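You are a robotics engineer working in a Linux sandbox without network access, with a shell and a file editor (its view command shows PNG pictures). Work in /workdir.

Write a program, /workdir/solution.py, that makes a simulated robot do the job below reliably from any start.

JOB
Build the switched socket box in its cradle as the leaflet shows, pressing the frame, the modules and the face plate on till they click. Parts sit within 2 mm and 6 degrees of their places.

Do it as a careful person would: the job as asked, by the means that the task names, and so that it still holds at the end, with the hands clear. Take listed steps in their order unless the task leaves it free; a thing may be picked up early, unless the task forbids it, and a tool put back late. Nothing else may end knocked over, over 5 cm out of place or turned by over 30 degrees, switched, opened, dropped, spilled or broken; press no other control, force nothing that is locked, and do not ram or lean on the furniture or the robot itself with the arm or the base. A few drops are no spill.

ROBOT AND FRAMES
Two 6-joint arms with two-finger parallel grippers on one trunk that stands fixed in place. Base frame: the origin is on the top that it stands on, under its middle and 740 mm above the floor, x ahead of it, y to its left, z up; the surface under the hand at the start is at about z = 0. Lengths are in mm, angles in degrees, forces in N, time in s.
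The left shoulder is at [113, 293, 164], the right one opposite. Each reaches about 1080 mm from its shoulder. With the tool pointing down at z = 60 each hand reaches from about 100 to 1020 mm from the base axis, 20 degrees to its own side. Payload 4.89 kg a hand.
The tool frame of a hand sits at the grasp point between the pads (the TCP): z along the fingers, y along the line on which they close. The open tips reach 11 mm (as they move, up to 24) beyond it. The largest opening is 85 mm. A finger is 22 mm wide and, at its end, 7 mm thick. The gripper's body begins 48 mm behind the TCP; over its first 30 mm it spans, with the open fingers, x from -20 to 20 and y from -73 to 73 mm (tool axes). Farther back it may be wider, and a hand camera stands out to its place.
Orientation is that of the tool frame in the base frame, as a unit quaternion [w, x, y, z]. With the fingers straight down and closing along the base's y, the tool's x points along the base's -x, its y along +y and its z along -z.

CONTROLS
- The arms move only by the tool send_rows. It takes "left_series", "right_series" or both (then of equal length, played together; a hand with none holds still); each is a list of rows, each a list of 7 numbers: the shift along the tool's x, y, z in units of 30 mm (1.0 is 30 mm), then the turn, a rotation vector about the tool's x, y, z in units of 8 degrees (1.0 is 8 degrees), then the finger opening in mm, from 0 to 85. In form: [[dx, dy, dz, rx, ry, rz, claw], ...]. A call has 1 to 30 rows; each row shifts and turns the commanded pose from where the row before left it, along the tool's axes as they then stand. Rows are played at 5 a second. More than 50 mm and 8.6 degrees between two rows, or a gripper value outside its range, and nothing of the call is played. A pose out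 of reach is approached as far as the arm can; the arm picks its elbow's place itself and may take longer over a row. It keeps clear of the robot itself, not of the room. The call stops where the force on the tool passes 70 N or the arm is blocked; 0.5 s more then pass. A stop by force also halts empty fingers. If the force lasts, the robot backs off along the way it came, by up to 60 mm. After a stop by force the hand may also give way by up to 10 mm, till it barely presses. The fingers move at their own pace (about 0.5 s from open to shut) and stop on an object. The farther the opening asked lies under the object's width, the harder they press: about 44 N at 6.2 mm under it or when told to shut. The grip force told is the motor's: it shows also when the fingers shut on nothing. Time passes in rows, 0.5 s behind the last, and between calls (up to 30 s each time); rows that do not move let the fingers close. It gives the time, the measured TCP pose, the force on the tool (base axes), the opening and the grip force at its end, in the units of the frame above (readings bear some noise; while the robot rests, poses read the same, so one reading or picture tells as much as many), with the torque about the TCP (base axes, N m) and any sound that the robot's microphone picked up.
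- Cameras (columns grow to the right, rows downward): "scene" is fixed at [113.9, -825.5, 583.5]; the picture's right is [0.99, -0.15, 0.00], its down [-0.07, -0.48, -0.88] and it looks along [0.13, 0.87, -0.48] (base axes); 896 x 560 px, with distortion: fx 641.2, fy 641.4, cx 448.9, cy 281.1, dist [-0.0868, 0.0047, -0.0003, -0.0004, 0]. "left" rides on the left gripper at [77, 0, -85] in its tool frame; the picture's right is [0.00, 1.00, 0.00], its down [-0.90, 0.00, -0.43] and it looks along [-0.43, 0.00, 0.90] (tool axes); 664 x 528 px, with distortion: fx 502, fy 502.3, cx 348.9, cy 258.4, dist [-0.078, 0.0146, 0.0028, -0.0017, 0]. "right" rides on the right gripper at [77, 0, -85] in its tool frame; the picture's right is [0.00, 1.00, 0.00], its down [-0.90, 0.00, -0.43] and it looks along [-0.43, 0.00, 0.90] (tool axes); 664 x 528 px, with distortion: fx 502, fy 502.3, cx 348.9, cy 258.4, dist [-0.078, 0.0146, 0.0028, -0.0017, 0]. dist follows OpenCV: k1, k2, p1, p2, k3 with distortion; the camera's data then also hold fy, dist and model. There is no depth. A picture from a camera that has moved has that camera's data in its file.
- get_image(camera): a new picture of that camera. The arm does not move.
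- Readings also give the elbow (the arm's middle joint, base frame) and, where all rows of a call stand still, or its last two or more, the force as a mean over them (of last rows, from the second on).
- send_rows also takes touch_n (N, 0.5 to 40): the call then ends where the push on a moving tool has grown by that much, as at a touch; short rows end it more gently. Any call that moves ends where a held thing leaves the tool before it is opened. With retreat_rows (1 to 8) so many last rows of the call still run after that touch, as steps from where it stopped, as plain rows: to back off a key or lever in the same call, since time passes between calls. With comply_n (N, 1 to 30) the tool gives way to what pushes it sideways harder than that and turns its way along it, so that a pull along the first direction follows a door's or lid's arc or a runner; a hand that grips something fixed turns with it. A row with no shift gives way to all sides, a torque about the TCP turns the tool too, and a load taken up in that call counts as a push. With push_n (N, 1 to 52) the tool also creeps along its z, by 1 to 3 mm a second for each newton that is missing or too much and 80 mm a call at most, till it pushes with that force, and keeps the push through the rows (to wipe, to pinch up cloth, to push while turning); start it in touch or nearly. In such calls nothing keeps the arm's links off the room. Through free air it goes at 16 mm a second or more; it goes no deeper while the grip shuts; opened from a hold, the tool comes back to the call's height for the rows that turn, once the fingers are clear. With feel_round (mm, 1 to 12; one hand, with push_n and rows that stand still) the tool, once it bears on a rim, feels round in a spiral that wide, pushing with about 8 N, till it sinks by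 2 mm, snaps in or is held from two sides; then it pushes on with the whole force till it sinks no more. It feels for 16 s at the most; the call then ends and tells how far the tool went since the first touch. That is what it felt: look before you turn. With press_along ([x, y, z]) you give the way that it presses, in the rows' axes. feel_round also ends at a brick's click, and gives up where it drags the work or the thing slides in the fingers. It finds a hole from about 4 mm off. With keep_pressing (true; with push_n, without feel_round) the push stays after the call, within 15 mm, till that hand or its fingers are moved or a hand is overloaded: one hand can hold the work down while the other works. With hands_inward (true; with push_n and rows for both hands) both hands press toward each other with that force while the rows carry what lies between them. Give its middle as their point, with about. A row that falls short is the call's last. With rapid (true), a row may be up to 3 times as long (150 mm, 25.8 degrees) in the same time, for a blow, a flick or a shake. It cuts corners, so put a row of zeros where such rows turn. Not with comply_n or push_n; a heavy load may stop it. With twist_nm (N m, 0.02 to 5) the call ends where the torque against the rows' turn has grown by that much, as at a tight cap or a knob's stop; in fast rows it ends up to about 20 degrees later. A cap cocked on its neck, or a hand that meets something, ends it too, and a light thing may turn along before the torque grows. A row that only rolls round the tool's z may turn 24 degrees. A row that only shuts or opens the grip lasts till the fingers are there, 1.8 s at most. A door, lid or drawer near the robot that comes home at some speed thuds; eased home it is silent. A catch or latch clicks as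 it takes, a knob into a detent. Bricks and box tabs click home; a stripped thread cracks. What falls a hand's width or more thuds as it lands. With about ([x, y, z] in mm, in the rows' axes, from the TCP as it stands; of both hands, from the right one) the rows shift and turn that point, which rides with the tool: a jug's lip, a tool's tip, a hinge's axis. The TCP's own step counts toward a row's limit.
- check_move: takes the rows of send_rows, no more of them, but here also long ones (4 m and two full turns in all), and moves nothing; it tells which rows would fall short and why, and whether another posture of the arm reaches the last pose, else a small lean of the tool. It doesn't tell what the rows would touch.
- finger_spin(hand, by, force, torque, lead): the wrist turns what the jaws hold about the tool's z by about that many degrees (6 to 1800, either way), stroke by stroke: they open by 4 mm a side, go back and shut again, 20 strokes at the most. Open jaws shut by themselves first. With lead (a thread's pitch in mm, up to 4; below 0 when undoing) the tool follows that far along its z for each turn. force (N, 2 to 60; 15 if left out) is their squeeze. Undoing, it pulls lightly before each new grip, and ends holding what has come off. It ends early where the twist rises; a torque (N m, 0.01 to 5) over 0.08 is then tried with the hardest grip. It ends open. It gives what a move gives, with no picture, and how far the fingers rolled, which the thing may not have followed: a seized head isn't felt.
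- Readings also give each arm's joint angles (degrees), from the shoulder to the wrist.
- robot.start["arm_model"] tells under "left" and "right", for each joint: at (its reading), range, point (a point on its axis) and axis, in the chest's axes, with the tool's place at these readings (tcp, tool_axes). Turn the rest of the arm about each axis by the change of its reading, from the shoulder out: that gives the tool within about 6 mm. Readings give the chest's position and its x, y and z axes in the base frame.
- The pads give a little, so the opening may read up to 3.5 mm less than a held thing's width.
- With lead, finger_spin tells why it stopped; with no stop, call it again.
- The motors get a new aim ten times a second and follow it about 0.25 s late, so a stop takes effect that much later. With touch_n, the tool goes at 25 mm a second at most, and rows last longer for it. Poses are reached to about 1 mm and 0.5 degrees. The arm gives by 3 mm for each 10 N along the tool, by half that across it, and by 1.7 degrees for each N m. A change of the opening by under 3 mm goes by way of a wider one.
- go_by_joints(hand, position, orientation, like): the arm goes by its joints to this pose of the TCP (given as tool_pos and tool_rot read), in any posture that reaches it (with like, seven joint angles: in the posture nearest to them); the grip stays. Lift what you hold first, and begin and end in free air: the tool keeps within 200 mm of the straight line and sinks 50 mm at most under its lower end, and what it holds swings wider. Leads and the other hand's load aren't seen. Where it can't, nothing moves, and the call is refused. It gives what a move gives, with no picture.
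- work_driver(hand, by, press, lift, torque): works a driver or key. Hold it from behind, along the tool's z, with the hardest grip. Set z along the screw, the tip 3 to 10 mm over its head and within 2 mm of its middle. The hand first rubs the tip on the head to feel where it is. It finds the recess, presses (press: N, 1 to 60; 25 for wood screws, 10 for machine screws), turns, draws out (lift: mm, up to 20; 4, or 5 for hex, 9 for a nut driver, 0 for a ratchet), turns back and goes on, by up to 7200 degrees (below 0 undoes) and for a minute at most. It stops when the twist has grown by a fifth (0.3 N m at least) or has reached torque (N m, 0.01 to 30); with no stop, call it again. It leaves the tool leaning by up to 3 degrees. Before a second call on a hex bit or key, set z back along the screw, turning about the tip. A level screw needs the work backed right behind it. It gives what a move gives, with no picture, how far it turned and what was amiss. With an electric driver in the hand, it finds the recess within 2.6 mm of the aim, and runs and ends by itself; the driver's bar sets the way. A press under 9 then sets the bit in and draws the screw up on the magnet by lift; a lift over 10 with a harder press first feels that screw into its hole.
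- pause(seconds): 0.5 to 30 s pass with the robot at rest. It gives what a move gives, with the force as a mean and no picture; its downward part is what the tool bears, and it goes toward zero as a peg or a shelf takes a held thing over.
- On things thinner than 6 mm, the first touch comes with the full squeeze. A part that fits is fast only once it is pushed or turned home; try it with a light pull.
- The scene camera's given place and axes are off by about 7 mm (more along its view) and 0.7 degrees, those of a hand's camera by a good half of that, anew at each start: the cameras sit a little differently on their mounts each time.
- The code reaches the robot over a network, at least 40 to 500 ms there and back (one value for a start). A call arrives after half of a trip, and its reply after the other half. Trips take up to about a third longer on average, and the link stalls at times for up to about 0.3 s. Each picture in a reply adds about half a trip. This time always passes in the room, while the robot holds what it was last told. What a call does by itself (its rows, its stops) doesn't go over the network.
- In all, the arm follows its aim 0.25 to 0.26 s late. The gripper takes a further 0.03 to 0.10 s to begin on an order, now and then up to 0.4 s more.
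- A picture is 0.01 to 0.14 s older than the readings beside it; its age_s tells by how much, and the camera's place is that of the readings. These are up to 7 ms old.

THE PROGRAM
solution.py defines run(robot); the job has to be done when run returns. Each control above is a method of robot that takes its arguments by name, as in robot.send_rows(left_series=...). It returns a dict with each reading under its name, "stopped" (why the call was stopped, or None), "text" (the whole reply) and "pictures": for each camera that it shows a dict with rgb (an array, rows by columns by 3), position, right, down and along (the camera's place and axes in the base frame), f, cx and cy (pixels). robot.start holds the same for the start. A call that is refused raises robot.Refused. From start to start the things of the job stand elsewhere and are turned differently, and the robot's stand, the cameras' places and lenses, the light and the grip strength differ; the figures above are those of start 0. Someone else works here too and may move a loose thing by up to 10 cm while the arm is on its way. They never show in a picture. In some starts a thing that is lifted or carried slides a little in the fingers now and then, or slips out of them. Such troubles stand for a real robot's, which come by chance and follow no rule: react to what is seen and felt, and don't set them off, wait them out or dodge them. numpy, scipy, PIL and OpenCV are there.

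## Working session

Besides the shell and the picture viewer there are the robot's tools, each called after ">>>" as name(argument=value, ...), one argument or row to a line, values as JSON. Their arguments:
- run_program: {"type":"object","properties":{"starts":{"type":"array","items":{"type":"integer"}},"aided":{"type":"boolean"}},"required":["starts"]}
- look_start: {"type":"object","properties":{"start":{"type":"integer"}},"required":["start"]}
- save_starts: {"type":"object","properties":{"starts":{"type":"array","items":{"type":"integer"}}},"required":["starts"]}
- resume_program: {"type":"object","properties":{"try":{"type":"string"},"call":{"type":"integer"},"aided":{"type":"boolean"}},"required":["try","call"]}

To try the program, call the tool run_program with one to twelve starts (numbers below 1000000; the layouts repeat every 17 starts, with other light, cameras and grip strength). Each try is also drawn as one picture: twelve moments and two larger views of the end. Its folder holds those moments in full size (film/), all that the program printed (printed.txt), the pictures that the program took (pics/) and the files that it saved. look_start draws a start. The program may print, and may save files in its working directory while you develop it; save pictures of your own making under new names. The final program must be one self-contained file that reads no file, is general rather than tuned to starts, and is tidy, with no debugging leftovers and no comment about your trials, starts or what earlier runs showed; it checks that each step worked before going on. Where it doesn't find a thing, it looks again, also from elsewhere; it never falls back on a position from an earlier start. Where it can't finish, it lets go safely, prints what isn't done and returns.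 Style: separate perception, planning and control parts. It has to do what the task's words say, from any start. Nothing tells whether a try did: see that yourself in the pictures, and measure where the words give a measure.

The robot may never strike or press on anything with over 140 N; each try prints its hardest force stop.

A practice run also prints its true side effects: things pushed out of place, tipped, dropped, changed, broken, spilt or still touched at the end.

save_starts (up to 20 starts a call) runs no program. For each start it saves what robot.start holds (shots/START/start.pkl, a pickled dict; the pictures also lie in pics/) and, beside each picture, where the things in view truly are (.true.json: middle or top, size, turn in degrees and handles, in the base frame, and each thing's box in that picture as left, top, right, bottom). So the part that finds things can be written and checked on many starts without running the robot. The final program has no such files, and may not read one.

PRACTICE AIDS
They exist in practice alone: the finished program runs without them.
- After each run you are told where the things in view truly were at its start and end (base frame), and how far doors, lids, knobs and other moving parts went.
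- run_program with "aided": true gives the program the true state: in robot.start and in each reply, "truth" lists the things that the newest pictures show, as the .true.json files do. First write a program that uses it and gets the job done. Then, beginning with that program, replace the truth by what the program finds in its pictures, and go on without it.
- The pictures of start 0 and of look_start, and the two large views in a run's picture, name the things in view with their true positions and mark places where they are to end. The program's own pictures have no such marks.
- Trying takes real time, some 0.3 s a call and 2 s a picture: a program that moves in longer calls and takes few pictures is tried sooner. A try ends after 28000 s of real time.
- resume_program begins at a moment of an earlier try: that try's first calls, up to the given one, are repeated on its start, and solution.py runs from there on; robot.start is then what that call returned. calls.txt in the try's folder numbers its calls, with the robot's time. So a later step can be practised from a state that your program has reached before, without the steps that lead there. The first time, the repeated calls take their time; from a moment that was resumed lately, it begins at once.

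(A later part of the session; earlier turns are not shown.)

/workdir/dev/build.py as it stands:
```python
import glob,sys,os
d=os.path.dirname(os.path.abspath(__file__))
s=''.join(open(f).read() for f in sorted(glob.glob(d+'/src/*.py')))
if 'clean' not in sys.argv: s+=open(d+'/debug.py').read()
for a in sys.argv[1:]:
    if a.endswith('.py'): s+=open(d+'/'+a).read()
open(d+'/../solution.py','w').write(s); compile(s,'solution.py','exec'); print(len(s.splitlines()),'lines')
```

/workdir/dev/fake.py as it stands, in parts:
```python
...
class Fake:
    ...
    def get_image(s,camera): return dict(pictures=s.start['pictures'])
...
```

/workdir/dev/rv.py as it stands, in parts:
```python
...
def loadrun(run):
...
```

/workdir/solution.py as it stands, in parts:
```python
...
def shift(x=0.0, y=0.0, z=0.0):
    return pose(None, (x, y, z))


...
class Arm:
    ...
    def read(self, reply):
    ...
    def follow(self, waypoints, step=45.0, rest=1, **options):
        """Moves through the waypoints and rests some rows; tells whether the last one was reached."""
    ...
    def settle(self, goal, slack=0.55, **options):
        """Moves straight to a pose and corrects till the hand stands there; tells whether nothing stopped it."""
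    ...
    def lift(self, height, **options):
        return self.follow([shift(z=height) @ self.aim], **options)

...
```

View /tmp/a.png

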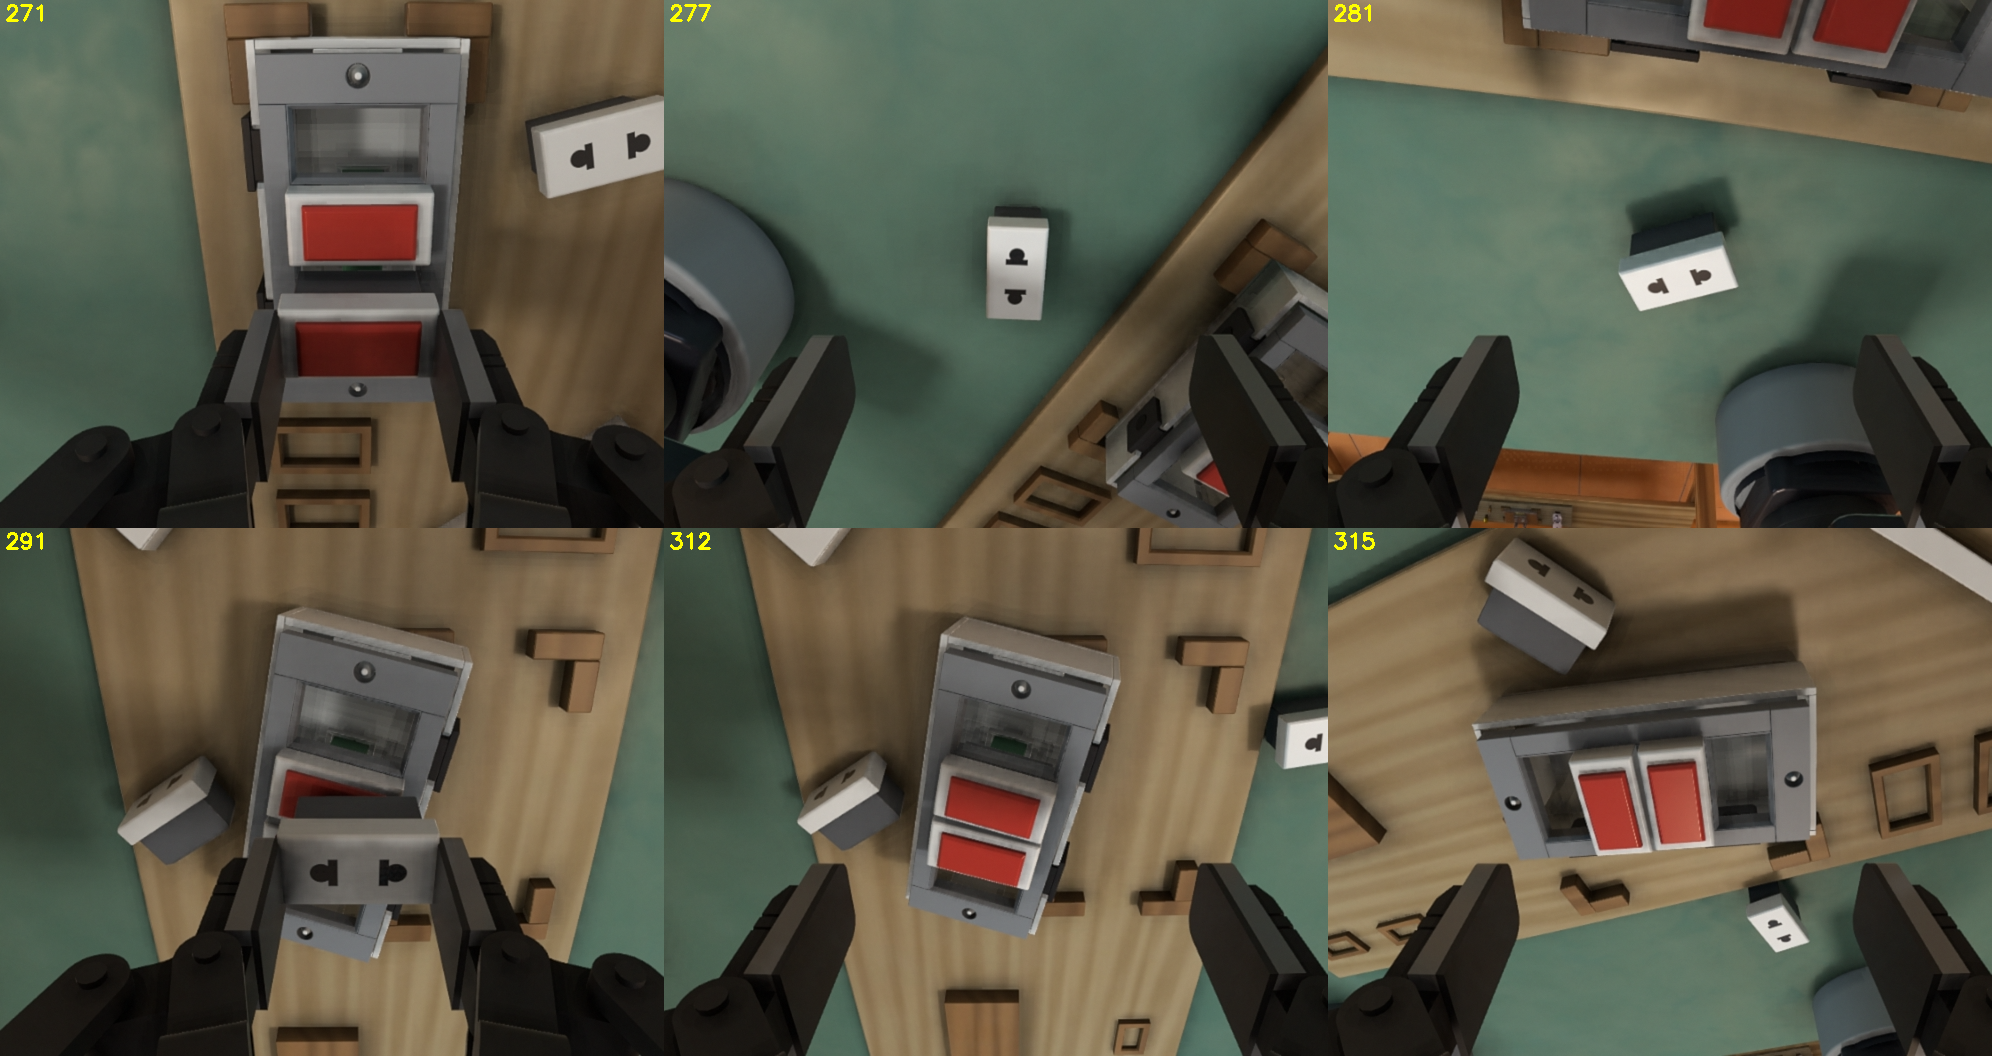

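```bash
cd /workdir; for r in 102 103 104 105 111 112; do echo "== $r"; dev/L 013_start$r | grep -B6 "stopped on its way" | cut -c1-170; done
```

```text
== 102
 172 244 pick <frame [354. 265. 22.] t0 c0.75 e0.76 s1.0 I> G(w53 g67 [-0. 0. 22.])
 176 250 part V176 True <frame [355. 265. 23.] t0 c0.83 e0.77 s1.0> h89.8 T[-0.4 -0.1 -0.2] yaw-90 tilt0
 180 256 hold V180 q0.59/0.60 in tool [ 0.2 -0.1 19. ] pitch-0.1 h-90.4 T[0.1 0.6 0.3] yaw-90 tilt0
 180 256 picked True right 53.3
 180 256 insert 3
 182 258 ! row 4 (right) the held thing left the tool; the commanded pose is now the [] [348.0, 243.2, 78.3] [-0.1, 0.6, -0.1] 41.3
 182 258 SETBACK Setback('the hand was stopped on its way')
== 103
 316 568 pick <switch [ 384. -295. 15.] t0 c0.79 e0.76 s1.0 I> G(w40 g54 [-2. -0. 43.])
 320 576 part V320 True <switch [ 384. -295. 15.] t1 c0.82 e0.76 s1.0> h92.4 T[-0.2 -0.8 0.2] yaw93 tilt0
 327 586 hold V327 q0.77/0.77 in tool [ 2.2 -0.1 28.5] pitch0.3 h92.3 T[-0. -0.2 -0.3] yaw93 tilt0
 327 586 picked True right 40.0
 327 586 insert 4
 329 592 ! row 19 (right) the held thing left the tool; the commanded pose is now th [] [321.4, -157.6, 103.5] [-0.2, -0.9, 0.3] 28.0
 329 592 SETBACK Setback('the hand was stopped on its way')
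--
 397 714 inserted True
 397 714 fetch 5
 397 714 inspect <outlet [61. 18. 10.] t83 c0.50 e0.23 s0.8>
 403 726 examined [V400 V403]
 403 726 inspect <outlet [ 13. -125. 10.] t83 c0.64 e0.04 s0.7>
 404 726 check: left hand would fall short: row 8, 9, 10, 11, 12, 13, 14, 15, 16, 17, 18 (row 8: the arm would meet the robot's body; short by 6.0 mm and 4.0 degrees; ano
 406 732 SETBACK Setback('the hand was stopped on its way')
== 104
 283 418 check: right hand would fall short: row 20 (row 20: the arm would meet the robot's body; short by 5.0 mm and 2.0 degrees; no clear posture reaches the last pose 
 284 418 check: right hand would fall short: row 20 (row 20: the arm would meet the robot's body; short by 5.0 mm and 2.0 degrees; no clear posture reaches the last pose 
 285 418 check: right hand would fall short: row 21 (row 21: the arm would meet the robot's body; short by 5.0 mm and 2.0 degrees; no clear posture reaches the last pose 
 286 418 check: right hand would fall short: row 21 (row 21: the arm would meet the robot's body; short by 4.0 mm and 2.0 degrees; no clear posture reaches the last pose 
 286 418 no way P[ 133.9 -244.5 108.6] z[ 0. -0.1 -1. ] h120.0
 288 424 ! row 23 (right) the arm was blocked (arm near the robot's body); the comma [] [145.5, -230.5, 104.8] [-0.7, 0.2, 0.4] 85.2
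 288 424 SETBACK Setback('the hand was stopped on its way')
== 105
 89 137 pick <entry [359. -37. 18.] t0 c0.82 e0.84 s1.0 I> G(w9 g23 [ 0. -0. 33.])
 92 147 part V92 True <entry [359. -37. 18.] t0 c0.81 e0.81 s1.0> h97.7 T[0. 0.3 0.1] yaw-82 tilt0
 98 155 hold V98 q0.76/0.79 in tool [ 0.4 -0.1 24.5] pitch0.3 h97.9 T[-0.5 -0.2 0.4] yaw-82 tilt0
 98 155 picked True right 8.6
 98 155 insert 1
 100 160 ! row 19 (right) the held thing left the tool; the commanded pose is now th [] [289.8, -42.5, 91.0] [0.3, 1.5, 0.3] 0.2
 100 160 SETBACK Setback('the hand was stopped on its way')
== 111
 236 370 pick <switch [ 240. -337. 15.] t0 c0.79 e0.79 s1.0 I> G(w40 g54 [-2. -0. 43.])
 239 379 part V239 True <switch [ 240. -338. 15.] t0 c0.89 e0.91 s1.0> h148.9 T[-0.1 0.4 -0.2] yaw-31 tilt0
 245 387 hold V245 q0.91/0.91 in tool [ 2.9 -0. 28. ] pitch0.4 h148.8 T[ 0.1 -0.2 0. ] yaw-31 tilt0
 245 387 picked True left 40.2
 245 387 insert 4
 247 393 ! row 23 (left) the held thing left the tool; the commanded pose is now the [] [270.7, -120.0, 107.8] [0.3, 0.7, 0.7] 28.3
 247 393 SETBACK Setback('the hand was stopped on its way')
== 112
 101 163 pick <term [259. -43. 16.] t91 c0.76 e0.77 s1.0 I> G(w34 g48 [19. 0. 25.] rest[0. 0. 1.])
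 104 175 part V104 True <term [259. -44. 16.] t91 c0.76 e0.59 s1.0> h32.6 T[0.3 0.4 0.2] yaw-33 tilt90
 108 181 hold V108 q0.56/0.67 in tool [ 1. -0. 26.] pitch-50.7 h27.2 T[0.5 0.2 0.1] yaw-33 tilt90
 108 181 picked True right 34.0
 108 181 lay_down P[ 0. 0. -0.2] h0.0
 110 185 ! row 14 (right) the held thing left the tool; the commanded pose is now th [] [276.1, -38.3, 99.4] [-0.1, -0.1, -0.7] 22.3
 110 185 SETBACK Setback('the hand was stopped on its way')
--
 185 312 pick <entry [ 21. -112. 9.] t0 c0.79 e0.90 s1.0 I> G(w9 g23 [-0. 0. 33.])
 188 321 part V188 True <entry [ 21. -112. 9.] t0 c0.83 e0.79 s1.0> h151.7 T[0.5 0.2 0.3] yaw152 tilt0
 192 327 hold V192 q0.49/0.49 in tool [ 0. -0. 23.9] pitch-0.0 h-28.3 T[0. 0.2 0. ] yaw152 tilt0
 192 327 picked True right 8.2
 192 327 insert 1
 194 330 ! row 10 (right) the held thing left the tool; the commanded pose is now th [] [131.0, -18.5, 92.1] [-0.4, -0.6, 0.3] 0.1
 194 330 SETBACK Setback('the hand was stopped on its way')
--
 228 376 state 1 [V225 V228] SEATED <entry [155. 4. 30.] t1 c0.60 e0.77 s1.0> <entry [155. 4. 30.] t1 c0.60 e0.78 s1.0> [-0. -0.3 0.2 -0.5 -0.2 0.4]
 228 376 fetch 2
 228 376 inspect <entry [122. 305. 9.] t0 c0.73 e0.72 s1.0>
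 234 384 examined [V231 V234] <entry [121. 305. 8.] t0 c0.76 e0.94 s1.0 I>h57.5 T[-0.8 -0.2 -0.6] yaw-123 tilt0
 234 384 pick <entry [121. 305. 8.] t0 c0.76 e0.94 s1.0 I> G(w9 g23 [-8. 0. 35.])
 235 384 check: right hand would fall short: row 7 (row 7: the arm would meet the robot's body; short by 16.0 mm and 0.0 degrees; no clear posture reaches the last pose f
 237 391 SETBACK Setback('the hand was stopped on its way')
--
 249 404 examined [V246 V249] <entry [121. 305. 9.] t0 c0.79 e0.84 s1.0 I>h57.6 T[-0.6 -0.4 0.1] yaw-123 tilt0
 249 404 pick <entry [121. 305. 9.] t0 c0.79 e0.84 s1.0 I> G(w9 g23 [-8. 0. 35.])
 253 414 part V253 True <entry [121. 304. 9.] t0 c0.83 e0.88 s1.0> h57.5 T[-0.7 -0.5 0.2] yaw-123 tilt0
 257 421 hold V257 q0.59/0.57 in tool [-3.2 0.1 26.7] pitch-10.3 h-122.4 T[ 0.1 -0. 0. ] yaw-123 tilt0
 257 421 picked True right 8.4
 257 421 insert 2
 259 426 SETBACK Setback('the hand was stopped on its way')
--
 412 639 pick <switch [131. 94. 24.] t0 c0.79 e0.83 s1.0 I> G(w40 g54 [ 2. 0. 43.])
 415 647 part V415 True <switch [131. 94. 24.] t0 c0.91 e0.89 s1.0> h18.7 T[0. 0.2 0. ] yaw-161 tilt0
 420 654 hold V420 q0.94/0.95 in tool [ 2.3 -0. 27.5] pitch0.7 h18.9 T[0.2 0.1 0.3] yaw-161 tilt0
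 420 654 picked True right 40.0
 420 654 insert 5
 422 656 ! row 7 (right) the held thing left the tool; the commanded pose is now the [] [147.1, 60.4, 116.4] [-0.3, 0.0, -0.9] 28.3
 422 656 SETBACK Setback('the hand was stopped on its way')
```

```bash
cd /workdir; W=150 dev/L 013_start113 330 420; cd dev; python3 - <<'E'
from rv import *
R=loadrun('013_start113'); last=None
for n in R:
    s=[(t['name'][7:12],t['centre'],t['tilt']) for t in R[n]['truth'] if t['name'] in('socket work board',)]
    if s and s!=last: print(n,s); last=s
E
```

```text
 330 474 part V330 True <outlet [300. 91. 23.] t0 c0.85 e0.97 s1.0> h166.5 T[0.1 0. 0.1] yaw-14 tilt0
 335 481 hold V335 q0.91/0.90 in tool [ 2.4 -0.1 29.2] pitch0.5 h166.5 T[ 0.3 -0.3 1.1] yaw-14 tilt0
 335 481 picked True right 40.1
 335 481 insert 6
 338 486 hold V338 q0.85/0.87 in tool [ 2.3 -0.1 29.2] pitch0.7 h-90.0 T[0.1 0.5 0.8] yaw90 tilt1
 340 488 hold V340 q0.86/0.83 in tool [ 2.2 -0.1 29.1] pitch0.7 h-89.5 T[0.5 0.5 0.3] yaw90 tilt1
 340 488 shell V340 q0.62 P[235.1 24.6 9.2] h-89.5
 344 493 lined (0.0, 0.0) [ 0.1 -0.1 21.2 -0.1 -0.1 -0.1]
 345 495 ! row 8 (right) [] [235.9, 60.7, 81.8] [-0.2, -0.3, -0.4] 40.1
 346 498 ! row 13 (right) ['heard: snap'] [235.0, 60.6, 71.5] [1.1, -0.4, 2.0] 40.1
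 346 498 let_go 8.0
 347 500 inserted True
 347 500 fetch 7
 347 500 inspect <outlet [139. -87. 10.] t83 c0.63 e0.73 s1.0>
 353 506 examined [V350 V353] <outlet [139. -86. 10.] t83 c0.54 e0.53 s1.0 I>h-10.5 T[-0.1 0. 0.2] yaw-14 tilt84
 353 506 pick <outlet [139. -86. 10.] t83 c0.54 e0.53 s1.0 I> G(w40 g54 [13. 0. 24.] rest[1. 0. 0.])
 356 519 part V356 True <outlet [140. -86. 10.] t83 c0.84 e0.66 s1.0> h-11.7 T[ 0.5 -0.4 0.1] yaw-14 tilt84
 361 526 hold V361 q0.77/0.78 in tool [-8.8 -0.1 14.1] pitch83.2 h-12.8 T[ 0.1 0.4 -0.7] yaw-18 tilt85
 361 526 picked True right 39.9
 361 526 lay_down P[13.6 0. 8.4] z[-1. 0. 0.1] h0.0
 365 531 hold V365 q0.23/0.23 in tool [-8.8 -0.1 14.1] pitch83.2 h-40.7 T[ 0. -0.6 -0.1] yaw-47 tilt85
 367 535 ! row 5 (right) [] [98.1, -9.9, 24.3] [-0.3, 0.5, 0.9] 39.9
 367 535 let_go 16.0
 369 537 inspect <outlet [105. -15. 10.] t83 c0.50 e0.50 s1.0>
 375 545 examined [V372 V375]
 375 545 inspect <outlet [223. -45. 22.] t0 c0.28 e0.25 s0.6>
 381 558 examined [V378 V381]
 381 558 inspect <outlet [104. -17. 10.] t83 c0.58 e0.53 s0.8>
 387 569 examined [V384 V387] <outlet [105. -15. 10.] t84 c0.68 e0.57 s1.0 I>h-39.2 T[ 0.2 0.8 -0.2] yaw-40 tilt84
 387 569 pick <outlet [105. -15. 10.] t84 c0.68 e0.57 s1.0 I> G(w40 g54 [13. 0. 24.] rest[1. 0. 0.])
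 390 581 part V390 False <outlet [105. -16. 10.] t84 c0.16 e0.13 s1.0> h-39.2 T[ 0.2 0.8 -0.2] yaw-40 tilt84
 390 581 SETBACK Setback('the outlet no longer lies where it was seen')
 390 581 fetch 7
 390 581 inspect <outlet [105. -15. 10.] t84 c0.68 e0.57 s1.0>
 396 589 examined [V393 V396] <outlet [105. -15. 11.] t84 c0.45 e0.45 s1.0 I>h-38.6 T[-0.5 0.6 0.5] yaw-40 tilt84
 396 589 pick <outlet [105. -15. 11.] t84 c0.45 e0.45 s1.0 I> G(w40 g54 [13. 0. 24.] rest[1. 0. 0.])
 400 602 part V400 False <outlet [105. -16. 11.] t84 c0.24 e0.17 s1.0> h-38.6 T[-0.5 0.6 0.5] yaw-40 tilt84
 400 602 SETBACK Setback('the outlet no longer lies where it was seen')
 401 604 fetch 7
 401 604 inspect <outlet [105. -15. 11.] t84 c0.45 e0.45 s1.0>
 407 611 examined [V404 V407] <outlet [105. -16. 10.] t84 c0.47 e0.46 s1.0 I>h-38.4 T[-0.1 0.5 0.1] yaw-40 tilt84
 407 611 pick <outlet [105. -16. 10.] t84 c0.47 e0.46 s1.0 I> G(w40 g54 [13. 0. 24.] rest[1. 0. 0.])
 412 625 part V412 False <outlet [105. -16. 10.] t84 c0.19 e0.14 s1.0> h-38.4 T[-0.1 0.5 0.1] yaw-40 tilt84
 412 625 SETBACK Setback('the outlet no longer lies where it was seen')
 412 625 fetch 7
 412 625 inspect <outlet [105. -16. 10.] t84 c0.47 e0.46 s1.0>
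 418 633 examined [V415 V418] <outlet [105. -16. 10.] t84 c0.45 e0.45 s1.0 I>h-38.4 T[-0.3 0.3 0.3] yaw-40 tilt84
 418 633 pick <outlet [105. -16. 10.] t84 c0.45 e0.45 s1.0 I> G(w40 g54 [13. 0. 24.] rest[1. 0. 0.])
8 [('work ', [280.0, 25.0, 10.0], 0)]
350 [('work ', [271.0, 9.0, 10.0], 0)]
```

```bash
cd /workdir; W=150 dev/L 013_start103 327 440; cd dev; python3 - <<'E'
from rv import *
R=loadrun('013_start103'); last=None
for n in R:
    s=[(t['centre'],t['tilt']) for t in R[n]['truth'] if t['name'] in('red switch module',)]
    if s and s!=last and n>300 and n<700: print(n,s); last=s
E
```

```text
 327 586 hold V327 q0.77/0.77 in tool [ 2.2 -0.1 28.5] pitch0.3 h92.3 T[-0. -0.2 -0.3] yaw93 tilt0
 327 586 picked True right 40.0
 327 586 insert 4
 329 592 ! row 19 (right) the held thing left the tool; the commanded pose is now th [] [321.4, -157.6, 103.5] [-0.2, -0.9, 0.3] 28.0
 329 592 SETBACK Setback('the hand was stopped on its way')
 329 592 secure 4
 335 600 shell V335 q0.73 P[234.1 25. 9.2] h-90.2
 335 600 state 4 [V332 V335] ASTRAY <switch [235. 33. 44.] t4 c-0.69 e0.24 s0.9> <switch [235. 33. 44.] t4 c-0.69 e0.24 s0.9> [ 2.1 -0.4 0.9 -3.1 1.8 
 335 600 SETBACK Setback('the switch is not in its place')
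 335 600 fetch 4
 335 600 inspect <switch [ 193. -322. 15.] t0 c0.71 e0.77 s1.0>
 336 600 check: right hand would fall short: row 10 (row 10: the arm would meet the robot's body; short by 8.0 mm and 2.0 degrees; no clear posture re
 337 600 check: right hand would fall short: row 10 (row 10: the arm would meet the robot's body; short by 6.0 mm and 1.0 degrees; no clear posture re
 338 600 check: right hand would fall short: row 11 (row 11: the arm would meet the robot's body; short by 10.0 mm and 2.0 degrees; no clear posture r
 339 600 check: right hand would fall short: row 11 (row 11: the arm would meet the robot's body; short by 7.0 mm and 2.0 degrees; no clear posture re
 339 600 no way P[ 204.8 -310.4 107.9] z[-0.1 -0.1 -1. ] h45.0
 343 612 check: right hand would fall short: row 2, 3, 4, 5, 6 (row 2: the arm would meet the robot's body; short by 6.0 mm and 12.0 degrees; another 
 344 612 check: right hand would fall short: row 2, 3, 4, 5, 6 (row 2: the arm would meet the robot's body; short by 3.0 mm and 7.0 degrees; another p
 345 612 check: right hand would fall short: row 2, 3, 4, 5, 6, 7, 8 (row 2: the arm would meet the robot's body; short by 2.0 mm and 3.0 degrees; ano
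 346 612 check: right hand would fall short: row 3, 4, 5, 6, 7, 8 (row 3: the arm would meet the robot's body; short by 5.0 mm and 13.0 degrees; anoth
 346 612 no way P[ 187.9 -290.1 103.7] z[ 0. -0.2 -1. ] h100.1
 349 617 examined [V342 V349] <switch [ 194. -321. 16.] t0 c0.66 e0.74 s1.0 I>h28.8 T[-0.3 0.7 0.6] yaw-151 tilt0
 349 617 change_over
 351 627 calibrate [P[234.1 25. 9.2] h-90.2]
 370 659 cal [V355 V358 V361 V364 V367 V370] P[234.4 24.9 9.1] h-90.1 P[ 82. 5.6 -85.4] z[-0.4 0. 0.9] h90.1 [77. 66. 66. 73. 73. 73.]
 370 659 pick <switch [ 194. -321. 16.] t0 c0.66 e0.74 s1.0 I> G(w40 g54 [-2. -0. 43.])
 373 671 part V373 True <switch [ 193. -322. 15.] t1 c0.77 e0.86 s1.0> h28.9 T[-0.7 0.4 0.2] yaw-151 tilt0
 381 682 hold V381 q0.89/0.89 in tool [ 2.4 -0. 27.6] pitch0.8 h29.0 T[-0.1 -0.3 0.3] yaw-151 tilt0
 381 682 picked True left 39.9
 381 682 insert 4
 386 694 hold V386 q0.80/0.79 in tool [ 2.4 -0. 27.7] pitch0.9 h-90.3 T[-0.1 1. -0.2] yaw90 tilt1
 388 697 hold V388 q0.77/0.76 in tool [ 2.4 -0. 27.7] pitch1.0 h-89.8 T[0.1 0.3 0.1] yaw90 tilt1
 388 697 shell V388 q0.74 P[234.4 25.2 9.1] z[ 0. -0. 1.] h-89.9
 388 697 lined (0.0, 0.0) [-0.1 -0.3 21. -0. 0.1 0.1]
 389 700 ! row 6 (left) [] [233.9, 38.2, 85.2] [-0.3, 0.2, 0.1] 39.9
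 391 701 hold V391 q0.75/0.75 in tool [ 2.4 -0. 27.7] pitch1.0 h-89.8 T[-0.1 0.5 -0.2] yaw90 tilt1
 391 701 shell V391 q0.73 P[234.4 25.1 9.1] z[ 0. -0. 1.] h-90.0
 391 701 lined (0.0, 0.0) [-0.5 -0.5 21.7 -0. 0.2 0.1]
 392 704 ! row 6 (left) [] [233.9, 38.1, 85.0] [1.0, 0.1, 0.1] 39.9
 394 706 hold V394 q0.77/0.78 in tool [ 2.4 -0. 27.7] pitch1.0 h-89.9 T[-0.3 0.7 -0.5] yaw90 tilt1
 394 706 shell V394 q0.74 P[234.1 24.3 9. ] h-90.0
 394 706 lined (0.0, 0.9) [-0.3 0.6 21.4 -0.2 -0.3 0.2]
 395 710 ! row 11 (left) [] [234.3, 39.4, 76.0] [0.0, -0.7, -1.4] 39.9
 396 713 ! row 10 (left) ['heard: snap'] [235.3, 38.6, 70.4] [0.5, 0.6, 1.8] 39.9
 396 713 let_go 8.0
 397 714 inserted True
 397 714 fetch 5
 397 714 inspect <outlet [61. 18. 10.] t83 c0.50 e0.23 s0.8>
 403 726 examined [V400 V403]
 403 726 inspect <outlet [ 13. -125. 10.] t83 c0.64 e0.04 s0.7>
 404 726 check: left hand would fall short: row 8, 9, 10, 11, 12, 13, 14, 15, 16, 17, 18 (row 8: the arm would meet the robot's body; short by 6.0 mm 
 406 732 SETBACK Setback('the hand was stopped on its way')
 406 732 fetch 5
 406 732 inspect <outlet [ 13. -125. 10.] t83 c0.64 e0.04 s0.7>
 407 732 check: left hand would fall short: row 1, 2, 3, 4, 5, 6, 7, 8, 9, 10 (row 1: the arm would meet the robot's body; short by 10.0 mm and 6.0 de
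 408 732 check: left hand would fall short: row 2, 3, 4, 5, 6, 7, 8, 9, 10, 11, 12 (row 2: the arm would meet the robot's body; short by 8.0 mm and 5.
 409 732 check: left hand would fall short: row 2, 3, 4, 5, 6, 7, 8, 9, 10, 11, 12 (row 2: the arm would meet the robot's body; short by 8.0 mm and 5.
 415 742 examined [V412 V415]
 431 771 sought <switch [ 261. -543. 15.] t180 c0.68 e0.01 s0.4>
 431 771 inspect <switch [ 261. -543. 15.] t180 c0.68 e0.01 s0.4>
 431 771 change_over
 438 788 check: right hand would fall short: row 5, 6, 7, 8, 9, 10, 11, 12, 13 (row 5: the arm would meet the robot's body; short by 3.0 mm and 5.0 de
 439 788 check: right hand would fall short: row 5, 6, 7, 8, 9, 10, 11, 12, 13 (row 5: the arm would meet the robot's body; short by 3.0 mm and 5.0 de
 440 788 check: right hand would fall short: row 6, 7, 8, 9, 10, 11, 12, 13, 14, 15 (row 6: the arm would meet the robot's body; short by 2.0 mm and 5
302 [([384.0, -294.0, 15.0], 0), ([194.0, -322.0, 15.0], 0)]
327 [([383.0, -295.0, 32.0], 0), ([194.0, -322.0, 15.0], 0)]
332 [([360.0, -191.0, 29.0], 79), ([194.0, -322.0, 15.0], 0)]
381 [([360.0, -191.0, 29.0], 79), ([194.0, -322.0, 31.0], 0)]
386 [([360.0, -191.0, 29.0], 79), ([235.0, 35.0, 83.0], 1)]
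388 [([360.0, -191.0, 29.0], 79), ([234.0, 36.0, 64.0], 1)]
391 [([360.0, -191.0, 29.0], 79), ([234.0, 36.0, 65.0], 1)]
394 [([360.0, -191.0, 29.0], 79), ([235.0, 35.0, 65.0], 1)]
400 [([360.0, -191.0, 29.0], 79), ([235.0, 35.0, 43.0], 0)]
```

```bash
cd /workdir; W=150 dev/L 013_start108 | grep -A48 "insert 1" | head -52 | grep -v "hold V"; echo; W=150 dev/L 013_start113 | grep -B42 "does not go" | grep -v "shell V"
```

```text
 112 161 insert 1
 119 170 shell V119 q0.57 P[ 285.1 -124.5 9.2] h-89.7
 123 175 lined (0.0, 0.0) [-0.6 -0.1 20.8 -0.1 0.1 -0. ]
 124 177 ! row 10 (right) [] [255.9, -97.2, 60.1] [0.7, 0.8, 0.5] 9.0
 126 179 shell V126 q0.62 P[ 285.2 -125. 9.2] h-89.6
 126 179 lined (0.0, 0.0) [-0.4 0.3 21.9 -0.1 0.1 -0.2]
 127 181 ! row 6 (right) [] [255.8, -97.3, 68.2] [0.4, -0.6, -0.4] 8.5
 130 183 shell V130 q0.68 P[ 284.8 -125.3 9.2] h-89.7
 134 188 lined (0.0, 0.9) [-0.3 0.1 21.7 0.2 -0.1 0.2]
 135 189 ! row 5 (right) [] [256.1, -99.2, 70.4] [0.4, -0.5, -0.1] 8.5
 137 190 shell V137 q0.68 P[ 284.4 -125.4 9.2] h-89.7
 137 190 lined (0.0, -0.9) [ 0.1 -0.6 20.8 0.2 -0.1 0.2]
 138 192 ! row 4 (right) [] [256.3, -99.2, 70.5] [0.7, 0.1, 0.5] 8.5
 141 194 shell V141 q0.68 P[ 284.8 -125.2 9.1] h-89.7
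 141 194 lined (0.9, 0.0) [ 0.8 -0.5 21.3 0.1 -0.3 -0.1]
 142 196 ! row 5 (right) [] [255.2, -99.4, 70.5] [0.1, 0.5, 0.2] 8.5
 145 198 shell V145 q0.67 P[ 284.6 -125.4 9. ] h-89.7
 146 200 lined (-0.9, 0.0) [-0.8 0.5 21. 0.1 -0.2 -0.1]
 147 201 ! row 6 (right) [] [255.6, -97.6, 68.8] [0.2, 0.1, 0.2] 8.5
 150 204 shell V150 q0.69 P[ 284.7 -125.2 9.1] h-89.7
 154 208 lined (0.0, 1.7) [-0.5 1.4 21.3 0.3 -0.2 -0.1]
 155 209 ! row 5 (right) [] [256.5, -98.5, 69.8] [0.0, -0.2, -0.3] 8.5
 158 212 shell V158 q0.69 P[ 284.8 -125.2 9. ] h-89.7
 158 212 lined (0.0, -1.7) [ 0.4 -1.8 21. -0.1 0.1 -0.1]
 159 214 ! row 4 (right) [] [254.0, -98.6, 71.2] [-1.0, 0.7, 0.7] 8.5
 162 216 shell V162 q0.70 P[ 284.8 -125.3 9.1] h-89.7
 162 216 lined (1.7, 0.0) [ 1.7 -0.3 21.4 -0.2 -0. -0.1]
 163 218 ! row 4 (right) [] [256.9, -100.8, 71.2] [0.4, 0.4, 0.5] 8.5
 166 220 shell V166 q0.72 P[ 284.6 -124.9 9.1] h-89.7
 168 222 lined (-1.7, 0.0) [-1.9 -0.1 21.5 -0.1 0.1 -0.1]
 169 224 ! row 7 (right) [] [255.7, -95.9, 68.9] [2.0, 0.2, 0.4] 8.5
 170 225 SETBACK Setback('the entry does not go into its place')
 171 226 lay_down P[0. 0. 0.] h0.0
 177 233 ! row 6 (right) [] [365.7, -106.5, 41.4] [-0.5, 0.5, 0.5] 8.5
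 177 233 let_go 16.0
 179 236 secure 1
 185 241 shell V185 q0.70 P[ 284.6 -125.2 9.1] h-89.7
--
 200 270 insert 1

 127 197 insert 2
 130 202 hold V130 q0.67/0.69 in tool [-2. -0.1 24.5] pitch1.0 h-89.6 T[ 0.2 -0.8 -0.4] yaw91 tilt1
 132 204 hold V132 q0.60/0.67 in tool [-2. -0.1 24.5] pitch1.0 h-89.5 T[-0.1 -0.8 -1.1] yaw91 tilt2
 133 206 lined (0.0, 0.0) [-0.1 0.2 22.2 0. -0.2 0.1]
 134 208 ! row 6 (right) [] [206.8, -0.9, 68.9] [-0.2, 0.1, 0.1] 8.5
 136 209 hold V136 q0.61/0.62 in tool [-2. -0.1 24.5] pitch1.0 h-90.0 T[-0.5 -1. -0.9] yaw90 tilt1
 136 209 lined (0.0, 0.0) [ 0.5 -0.1 21. 0. -0.2 -0.4]
 137 211 ! row 6 (right) [] [206.4, -0.5, 69.3] [0.4, 0.3, 0.8] 8.5
 140 214 hold V140 q0.66/0.66 in tool [-2. -0.1 24.5] pitch1.0 h-89.5 T[-0.3 -0.2 -1.1] yaw91 tilt2
 140 214 lined (0.0, 0.9) [-0.1 1.1 20.8 0. 0.3 0.1]
 141 216 ! row 5 (right) [] [207.9, -0.9, 70.6] [0.1, 0.4, 0.5] 8.5
 143 217 hold V143 q0.67/0.69 in tool [-2. -0.1 24.5] pitch1.0 h-90.0 T[ 0. -0.7 -0.7] yaw90 tilt1
 146 221 lined (0.0, -0.9) [ 0.3 -0.8 21.9 0. -0.4 -0. ]
 147 223 ! row 6 (right) [] [205.9, -0.7, 69.2] [-0.1, -0.4, 0.8] 8.5
 149 224 hold V149 q0.68/0.69 in tool [-2. -0.1 24.5] pitch1.0 h-89.6 T[-0.6 -0.5 -1.1] yaw91 tilt1
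 152 228 lined (0.9, 0.0) [ 0.3 0.5 21.7 -0. 0.2 0.1]
 153 230 ! row 6 (right) [] [206.9, -1.3, 69.4] [0.0, -0.6, -0.8] 8.5
 156 232 hold V156 q0.69/0.69 in tool [-2. -0.1 24.5] pitch1.0 h-89.6 T[-0.4 -0.5 -1.2] yaw91 tilt1
 158 235 lined (-0.9, 0.0) [-1.1 -0.1 20.8 0. -0.2 -0. ]
 159 237 ! row 5 (right) [] [206.5, 0.4, 70.4] [0.1, -0.2, -0.4] 8.5
 162 239 hold V162 q0.64/0.64 in tool [-2. -0.1 24.5] pitch1.0 h-89.6 T[-0.5 -0.6 -1.3] yaw91 tilt1
 163 241 lined (0.0, 1.7) [ 0.2 1.9 21.5 -0. -0.3 0. ]
 164 243 ! row 6 (right) [] [207.8, -0.3, 70.3] [0.1, -1.1, 0.1] 8.5
 167 245 hold V167 q0.70/0.71 in tool [-2. -0.1 24.5] pitch1.0 h-89.6 T[ 0.2 -0.7 -0.6] yaw90 tilt1
 167 245 lined (0.0, -1.7) [ 0.2 -1.4 21.3 0.1 -0.4 -0. ]
 168 248 ! row 6 (right) [] [205.7, -0.4, 69.6] [0.7, -0.5, -1.0] 8.5
 170 249 hold V170 q0.68/0.71 in tool [-2. -0.1 24.5] pitch1.0 h-89.6 T[ 0.1 -0.5 -1. ] yaw90 tilt1
 172 252 lined (1.7, 0.0) [ 2.1 -0.2 21. -0.4 -0.3 0.2]
 173 253 ! row 6 (right) [] [206.8, -2.8, 69.4] [-0.4, 0.1, 0.5] 8.5
 176 256 hold V176 q0.68/0.70 in tool [-2. -0.1 24.5] pitch1.0 h-90.1 T[-0.6 -1. -1.2] yaw90 tilt1
 180 261 lined (-1.7, 0.0) [-1.5 -0.5 21.6 -0.2 0. 0. ]
 181 262 ! row 5 (right) [] [205.6, 0.2, 70.3] [-0.7, -1.2, 0.7] 8.5
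 182 264 SETBACK Setback('the entry does not go into its place')
```

```bash
cd /workdir/dev; cp ../solution.py /tmp/sol_013.py; cat > x1.py <<'E'

def run(robot):
    np.set_printoptions(precision=1, suppress=True)
    class A(Arm):
        def __init__(s):
            s.robot, s.side, s.snaps = robot, 'right', 0
            s.read(robot.start); s.aim, s.claw = s.tool, 0.0
    a = A(); T0 = a.tool; print(T0[:3, 3])
    for dx, dy in ((0, 0), (0, 1), (0, -1), (1, 0), (-1, 0)):
        a.settle(shift(dx, dy, 0) @ T0, 0.4)
        print('==', dx, dy, a.tool[:3, 3] - T0[:3, 3])
        a.lift(-3.0)
        for i in range(12):
            a.lift(-1.0, rest=3)
            print('  ', a.tool[:3, 3] - T0[:3, 3], a.force, a.opening)
            if a.force[2] > 17: break
        a.follow([T0], step=3.0)
        o = robot.get_image(camera='right'); print([(t['centre'], t['tilt']) for t in o['truth'] if 'shell' in t['name']])
E
python3 build.py clean x1.py
```

```text
1957 lines
```

>>> resume_program(
  try="013_start113",
  call=133,
  aided=true,
)

```text
start 113: the program ran to its end; ended at 318 s after 84 calls; force stops 0; side effects: sb entry0 is still touched; picture: runs/014_start113/film.png
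truly, at the start (base frame, mm): green terminal block middle [394.0, 13.0, 13.0], turned -130.0 degrees; black cord entry middle [143.0, 53.0, 9.0], turned -144.0 degrees; black cord entry middle [320.0, 20.0, 18.0], turned 109.0 degrees; grey mounting frame middle [305.0, 215.0, 23.0], turned -90.0 degrees; outlet module middle [139.0, -86.0, 10.0], turned -14.0 degrees; red switch module middle [373.0, 79.0, 24.0], turned -103.0 degrees; red switch module middle [270.0, -275.0, 15.0], turned 91.0 degrees; outlet module middle [300.0, 91.0, 23.0], turned -14.0 degrees; face plate middle [337.0, -131.0, 17.0], turned 78.0 degrees; socket leaflet middle [552.0, -41.0, 133.0], turned -86.0 degrees; blue lead plug middle [493.0, -430.0, 8.0], turned 179.0 degrees; blue connector middle [490.0, -470.0, 7.0], turned 180.0 degrees; green lead plug middle [473.0, -510.0, 8.0], turned 180.0 degrees; green connector middle [470.0, -550.0, 7.0], turned 169.0 degrees; black lead plug middle [533.0, -615.0, 8.0], turned 180.0 degrees; black connector middle [530.0, -655.0, 7.0], turned 169.0 degrees
truly, at the end (base frame, mm): green terminal block middle [237.0, 26.0, 20.0], turned -90.0 degrees; black cord entry middle [206.0, -1.0, 53.0], turned 90.0 degrees; black cord entry middle [207.0, 54.0, 30.0], turned 90.0 degrees; grey mounting frame middle [305.0, 216.0, 23.0], turned -90.0 degrees; outlet module middle [139.0, -86.0, 10.0], turned -14.0 degrees; red switch module middle [373.0, 80.0, 24.0], turned -103.0 degrees; red switch module middle [270.0, -275.0, 15.0], turned 91.0 degrees; outlet module middle [300.0, 92.0, 23.0], turned -14.0 degrees; face plate middle [337.0, -130.0, 17.0], turned 78.0 degrees; socket back shell middle [235.0, 26.0, 27.0], turned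 -90.0 degrees; socket work board middle [280.0, 26.0, 10.0], turned -90.0 degrees; socket leaflet middle [552.0, -41.0, 133.0], turned -86.0 degrees
[ 0.   0.2 -7.2] [-0.8 -0.2  2.2] 8.7
   [ 0.1  0.1 -7.3] [-1.2 -1.6  5.2] 8.7
   [ 0.1  0.1 -7.4] [-1.7 -1.5  7.5] 8.7
   [ 0.2  0.  -7.6] [-1.7 -2.2 10.5] 8.7
   [-0.1 -0.5 -8.1] [-2.9 -4.1 13. ] 8.7
   [-0.1 -0.6 -8.4] [-1.9 -7.6 14.1] 8.7
   [ -0.1  -0.7 -13.3] [-0.9 -2.6  2. ] 8.7
   [  0.1  -0.7 -14.2] [-0.3 -3.9  2.3] 8.7
[([235.0, 25.0, 27.0], 0)]
== 0 1 [ 0.2  1.2 -0.2]
   [ 0.2  2.  -3.7] [ 0.4  0.4 -0.7] 8.7
   [ 0.2  2.3 -4.9] [-0.2  0.1 -1. ] 8.7
   [ 0.3  1.1 -5.7] [-0.3  0.1 -0.2] 8.7
   [ 0.3  1.1 -5.9] [-0.1  0.3  2.6] 8.7
   [ 0.3  1.  -6.1] [-0.6 -1.6  5. ] 8.7
   [ 0.3  1.2 -6.2] [-0.1 -4.6  6. ] 8.7
   [ 0.4  0.9 -6.7] [-1.6 -3.5 10.7] 8.7
   [ 0.6  0.9 -6.9] [-4.6 -5.5 12.4] 8.7
   [ 0.5  0.8 -7.1] [-2.1 -7.2 14.4] 8.7
   [ 0.4  0.7 -7.4] [-2.7 -8.1 16.4] 8.7
   [ 0.3  0.6 -7.6] [-2.7 -7.5 18.9] 8.7
[([236.0, 26.0, 27.0], 0)]
== 0 -1 [ 0.5 -1.4 -0.2]
   [ 0.6 -1.2 -4.1] [-0.9  0.3  0.1] 8.7
   [ 0.4 -1.5 -5.4] [ 0.5 -0.2 -0.5] 8.7
   [ 0.6 -1.6 -6.5] [-0.6  0.6  0. ] 8.7
   [ 0.3 -1.4 -7.3] [-1.4 -0.2  0. ] 8.7
   [ 0.5 -1.2 -8.2] [-0.6  0.4  0.1] 8.7
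   [ 0.5 -1.2 -8.2] [-0.5 -0.8  0.1] 8.7
   [ 0.4 -1.4 -9.4] [ 0.6  0.2 -0.8] 8.7
   [  0.6  -1.5 -10.1] [-2.6 -0.2  0.2] 8.7
   [  0.4  -1.4 -11. ] [-0.6 -0.5  0.1] 8.7
   [  0.4  -1.1 -12.7] [0.4 0.2 0.5] 8.7
   [  0.4  -1.1 -13.6] [-0.3  0.4 -1. ] 8.7
   [  0.4  -1.3 -15.1] [0.1 0.2 0.2] 8.7
[([236.0, 26.0, 27.0], 0)]
== 1 0 [ 1.4  0.3 -1.2]
   [ 1.4  0.1 -4.6] [ 0.   0.4 -0.2] 8.7
   [ 1.4  0.1 -4.6] [0.2 0.7 0.1] 8.7
   [ 1.   0.3 -5.6] [-0.1  0.7  0.6] 8.7
   [ 1.1  1.  -6.7] [-1.3  0.9  1.9] 8.7
   [ 1.   0.9 -6.8] [-1.2 -0.6  2.7] 8.7
   [ 0.9  0.8 -7. ] [-1.3 -1.4  5.6] 8.7
   [ 1.   0.7 -7.2] [-3.5  0.   9.6] 8.7
   [ 0.8  0.7 -7.2] [-2.9 -2.  10.7] 8.7
   [ 1.   0.7 -7.3] [-5.  -2.  14.9] 8.7
   [ 0.7  0.5 -7.6] [-3.6 -4.  16.3] 8.7
   [ 0.5 -0.2 -8.3] [-2.4 -4.7 15.8] 8.7
   [  0.5  -0.3 -15.5] [ 1.2 -1.1 -1.3] 8.7
[([236.0, 26.0, 27.0], 0)]
== -1 0 [-0.7  0.   0.1]
   [-1.3  0.2 -4.2] [-1.3 -0.6  0.4] 8.7
   [-1.5 -0.9 -5. ] [ 0.3 -0.2  0.5] 8.7
   [-1.1 -1.  -6. ] [0.1 0.2 0.9] 8.7
   [-1.  -1.  -6.5] [1.4 0.1 1.3] 8.7
   [-1.  -0.4 -7.6] [0.4 0.3 0.6] 8.7
   [-0.8 -0.4 -7.7] [ 0.6 -1.1  2.2] 8.7
   [-0.8 -0.4 -8. ] [-1.  -1.1  5.6] 8.7
   [-0.6 -0.7 -8.3] [-0.7 -1.3  8. ] 8.7
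   [ -0.8  -0.4 -11.1] [0.2 1.2 0.5] 8.7
   [ -0.7  -0.6 -13.1] [ 0.1  0.6 -0.2] 8.7
   [ -0.6  -0.6 -14.1] [ 0.4 -0.3  0. ] 8.7
   [ -0.9  -0.5 -15.1] [-0.1  0.3  0.2] 8.7
[([235.0, 26.0, 27.0], 0)]
```

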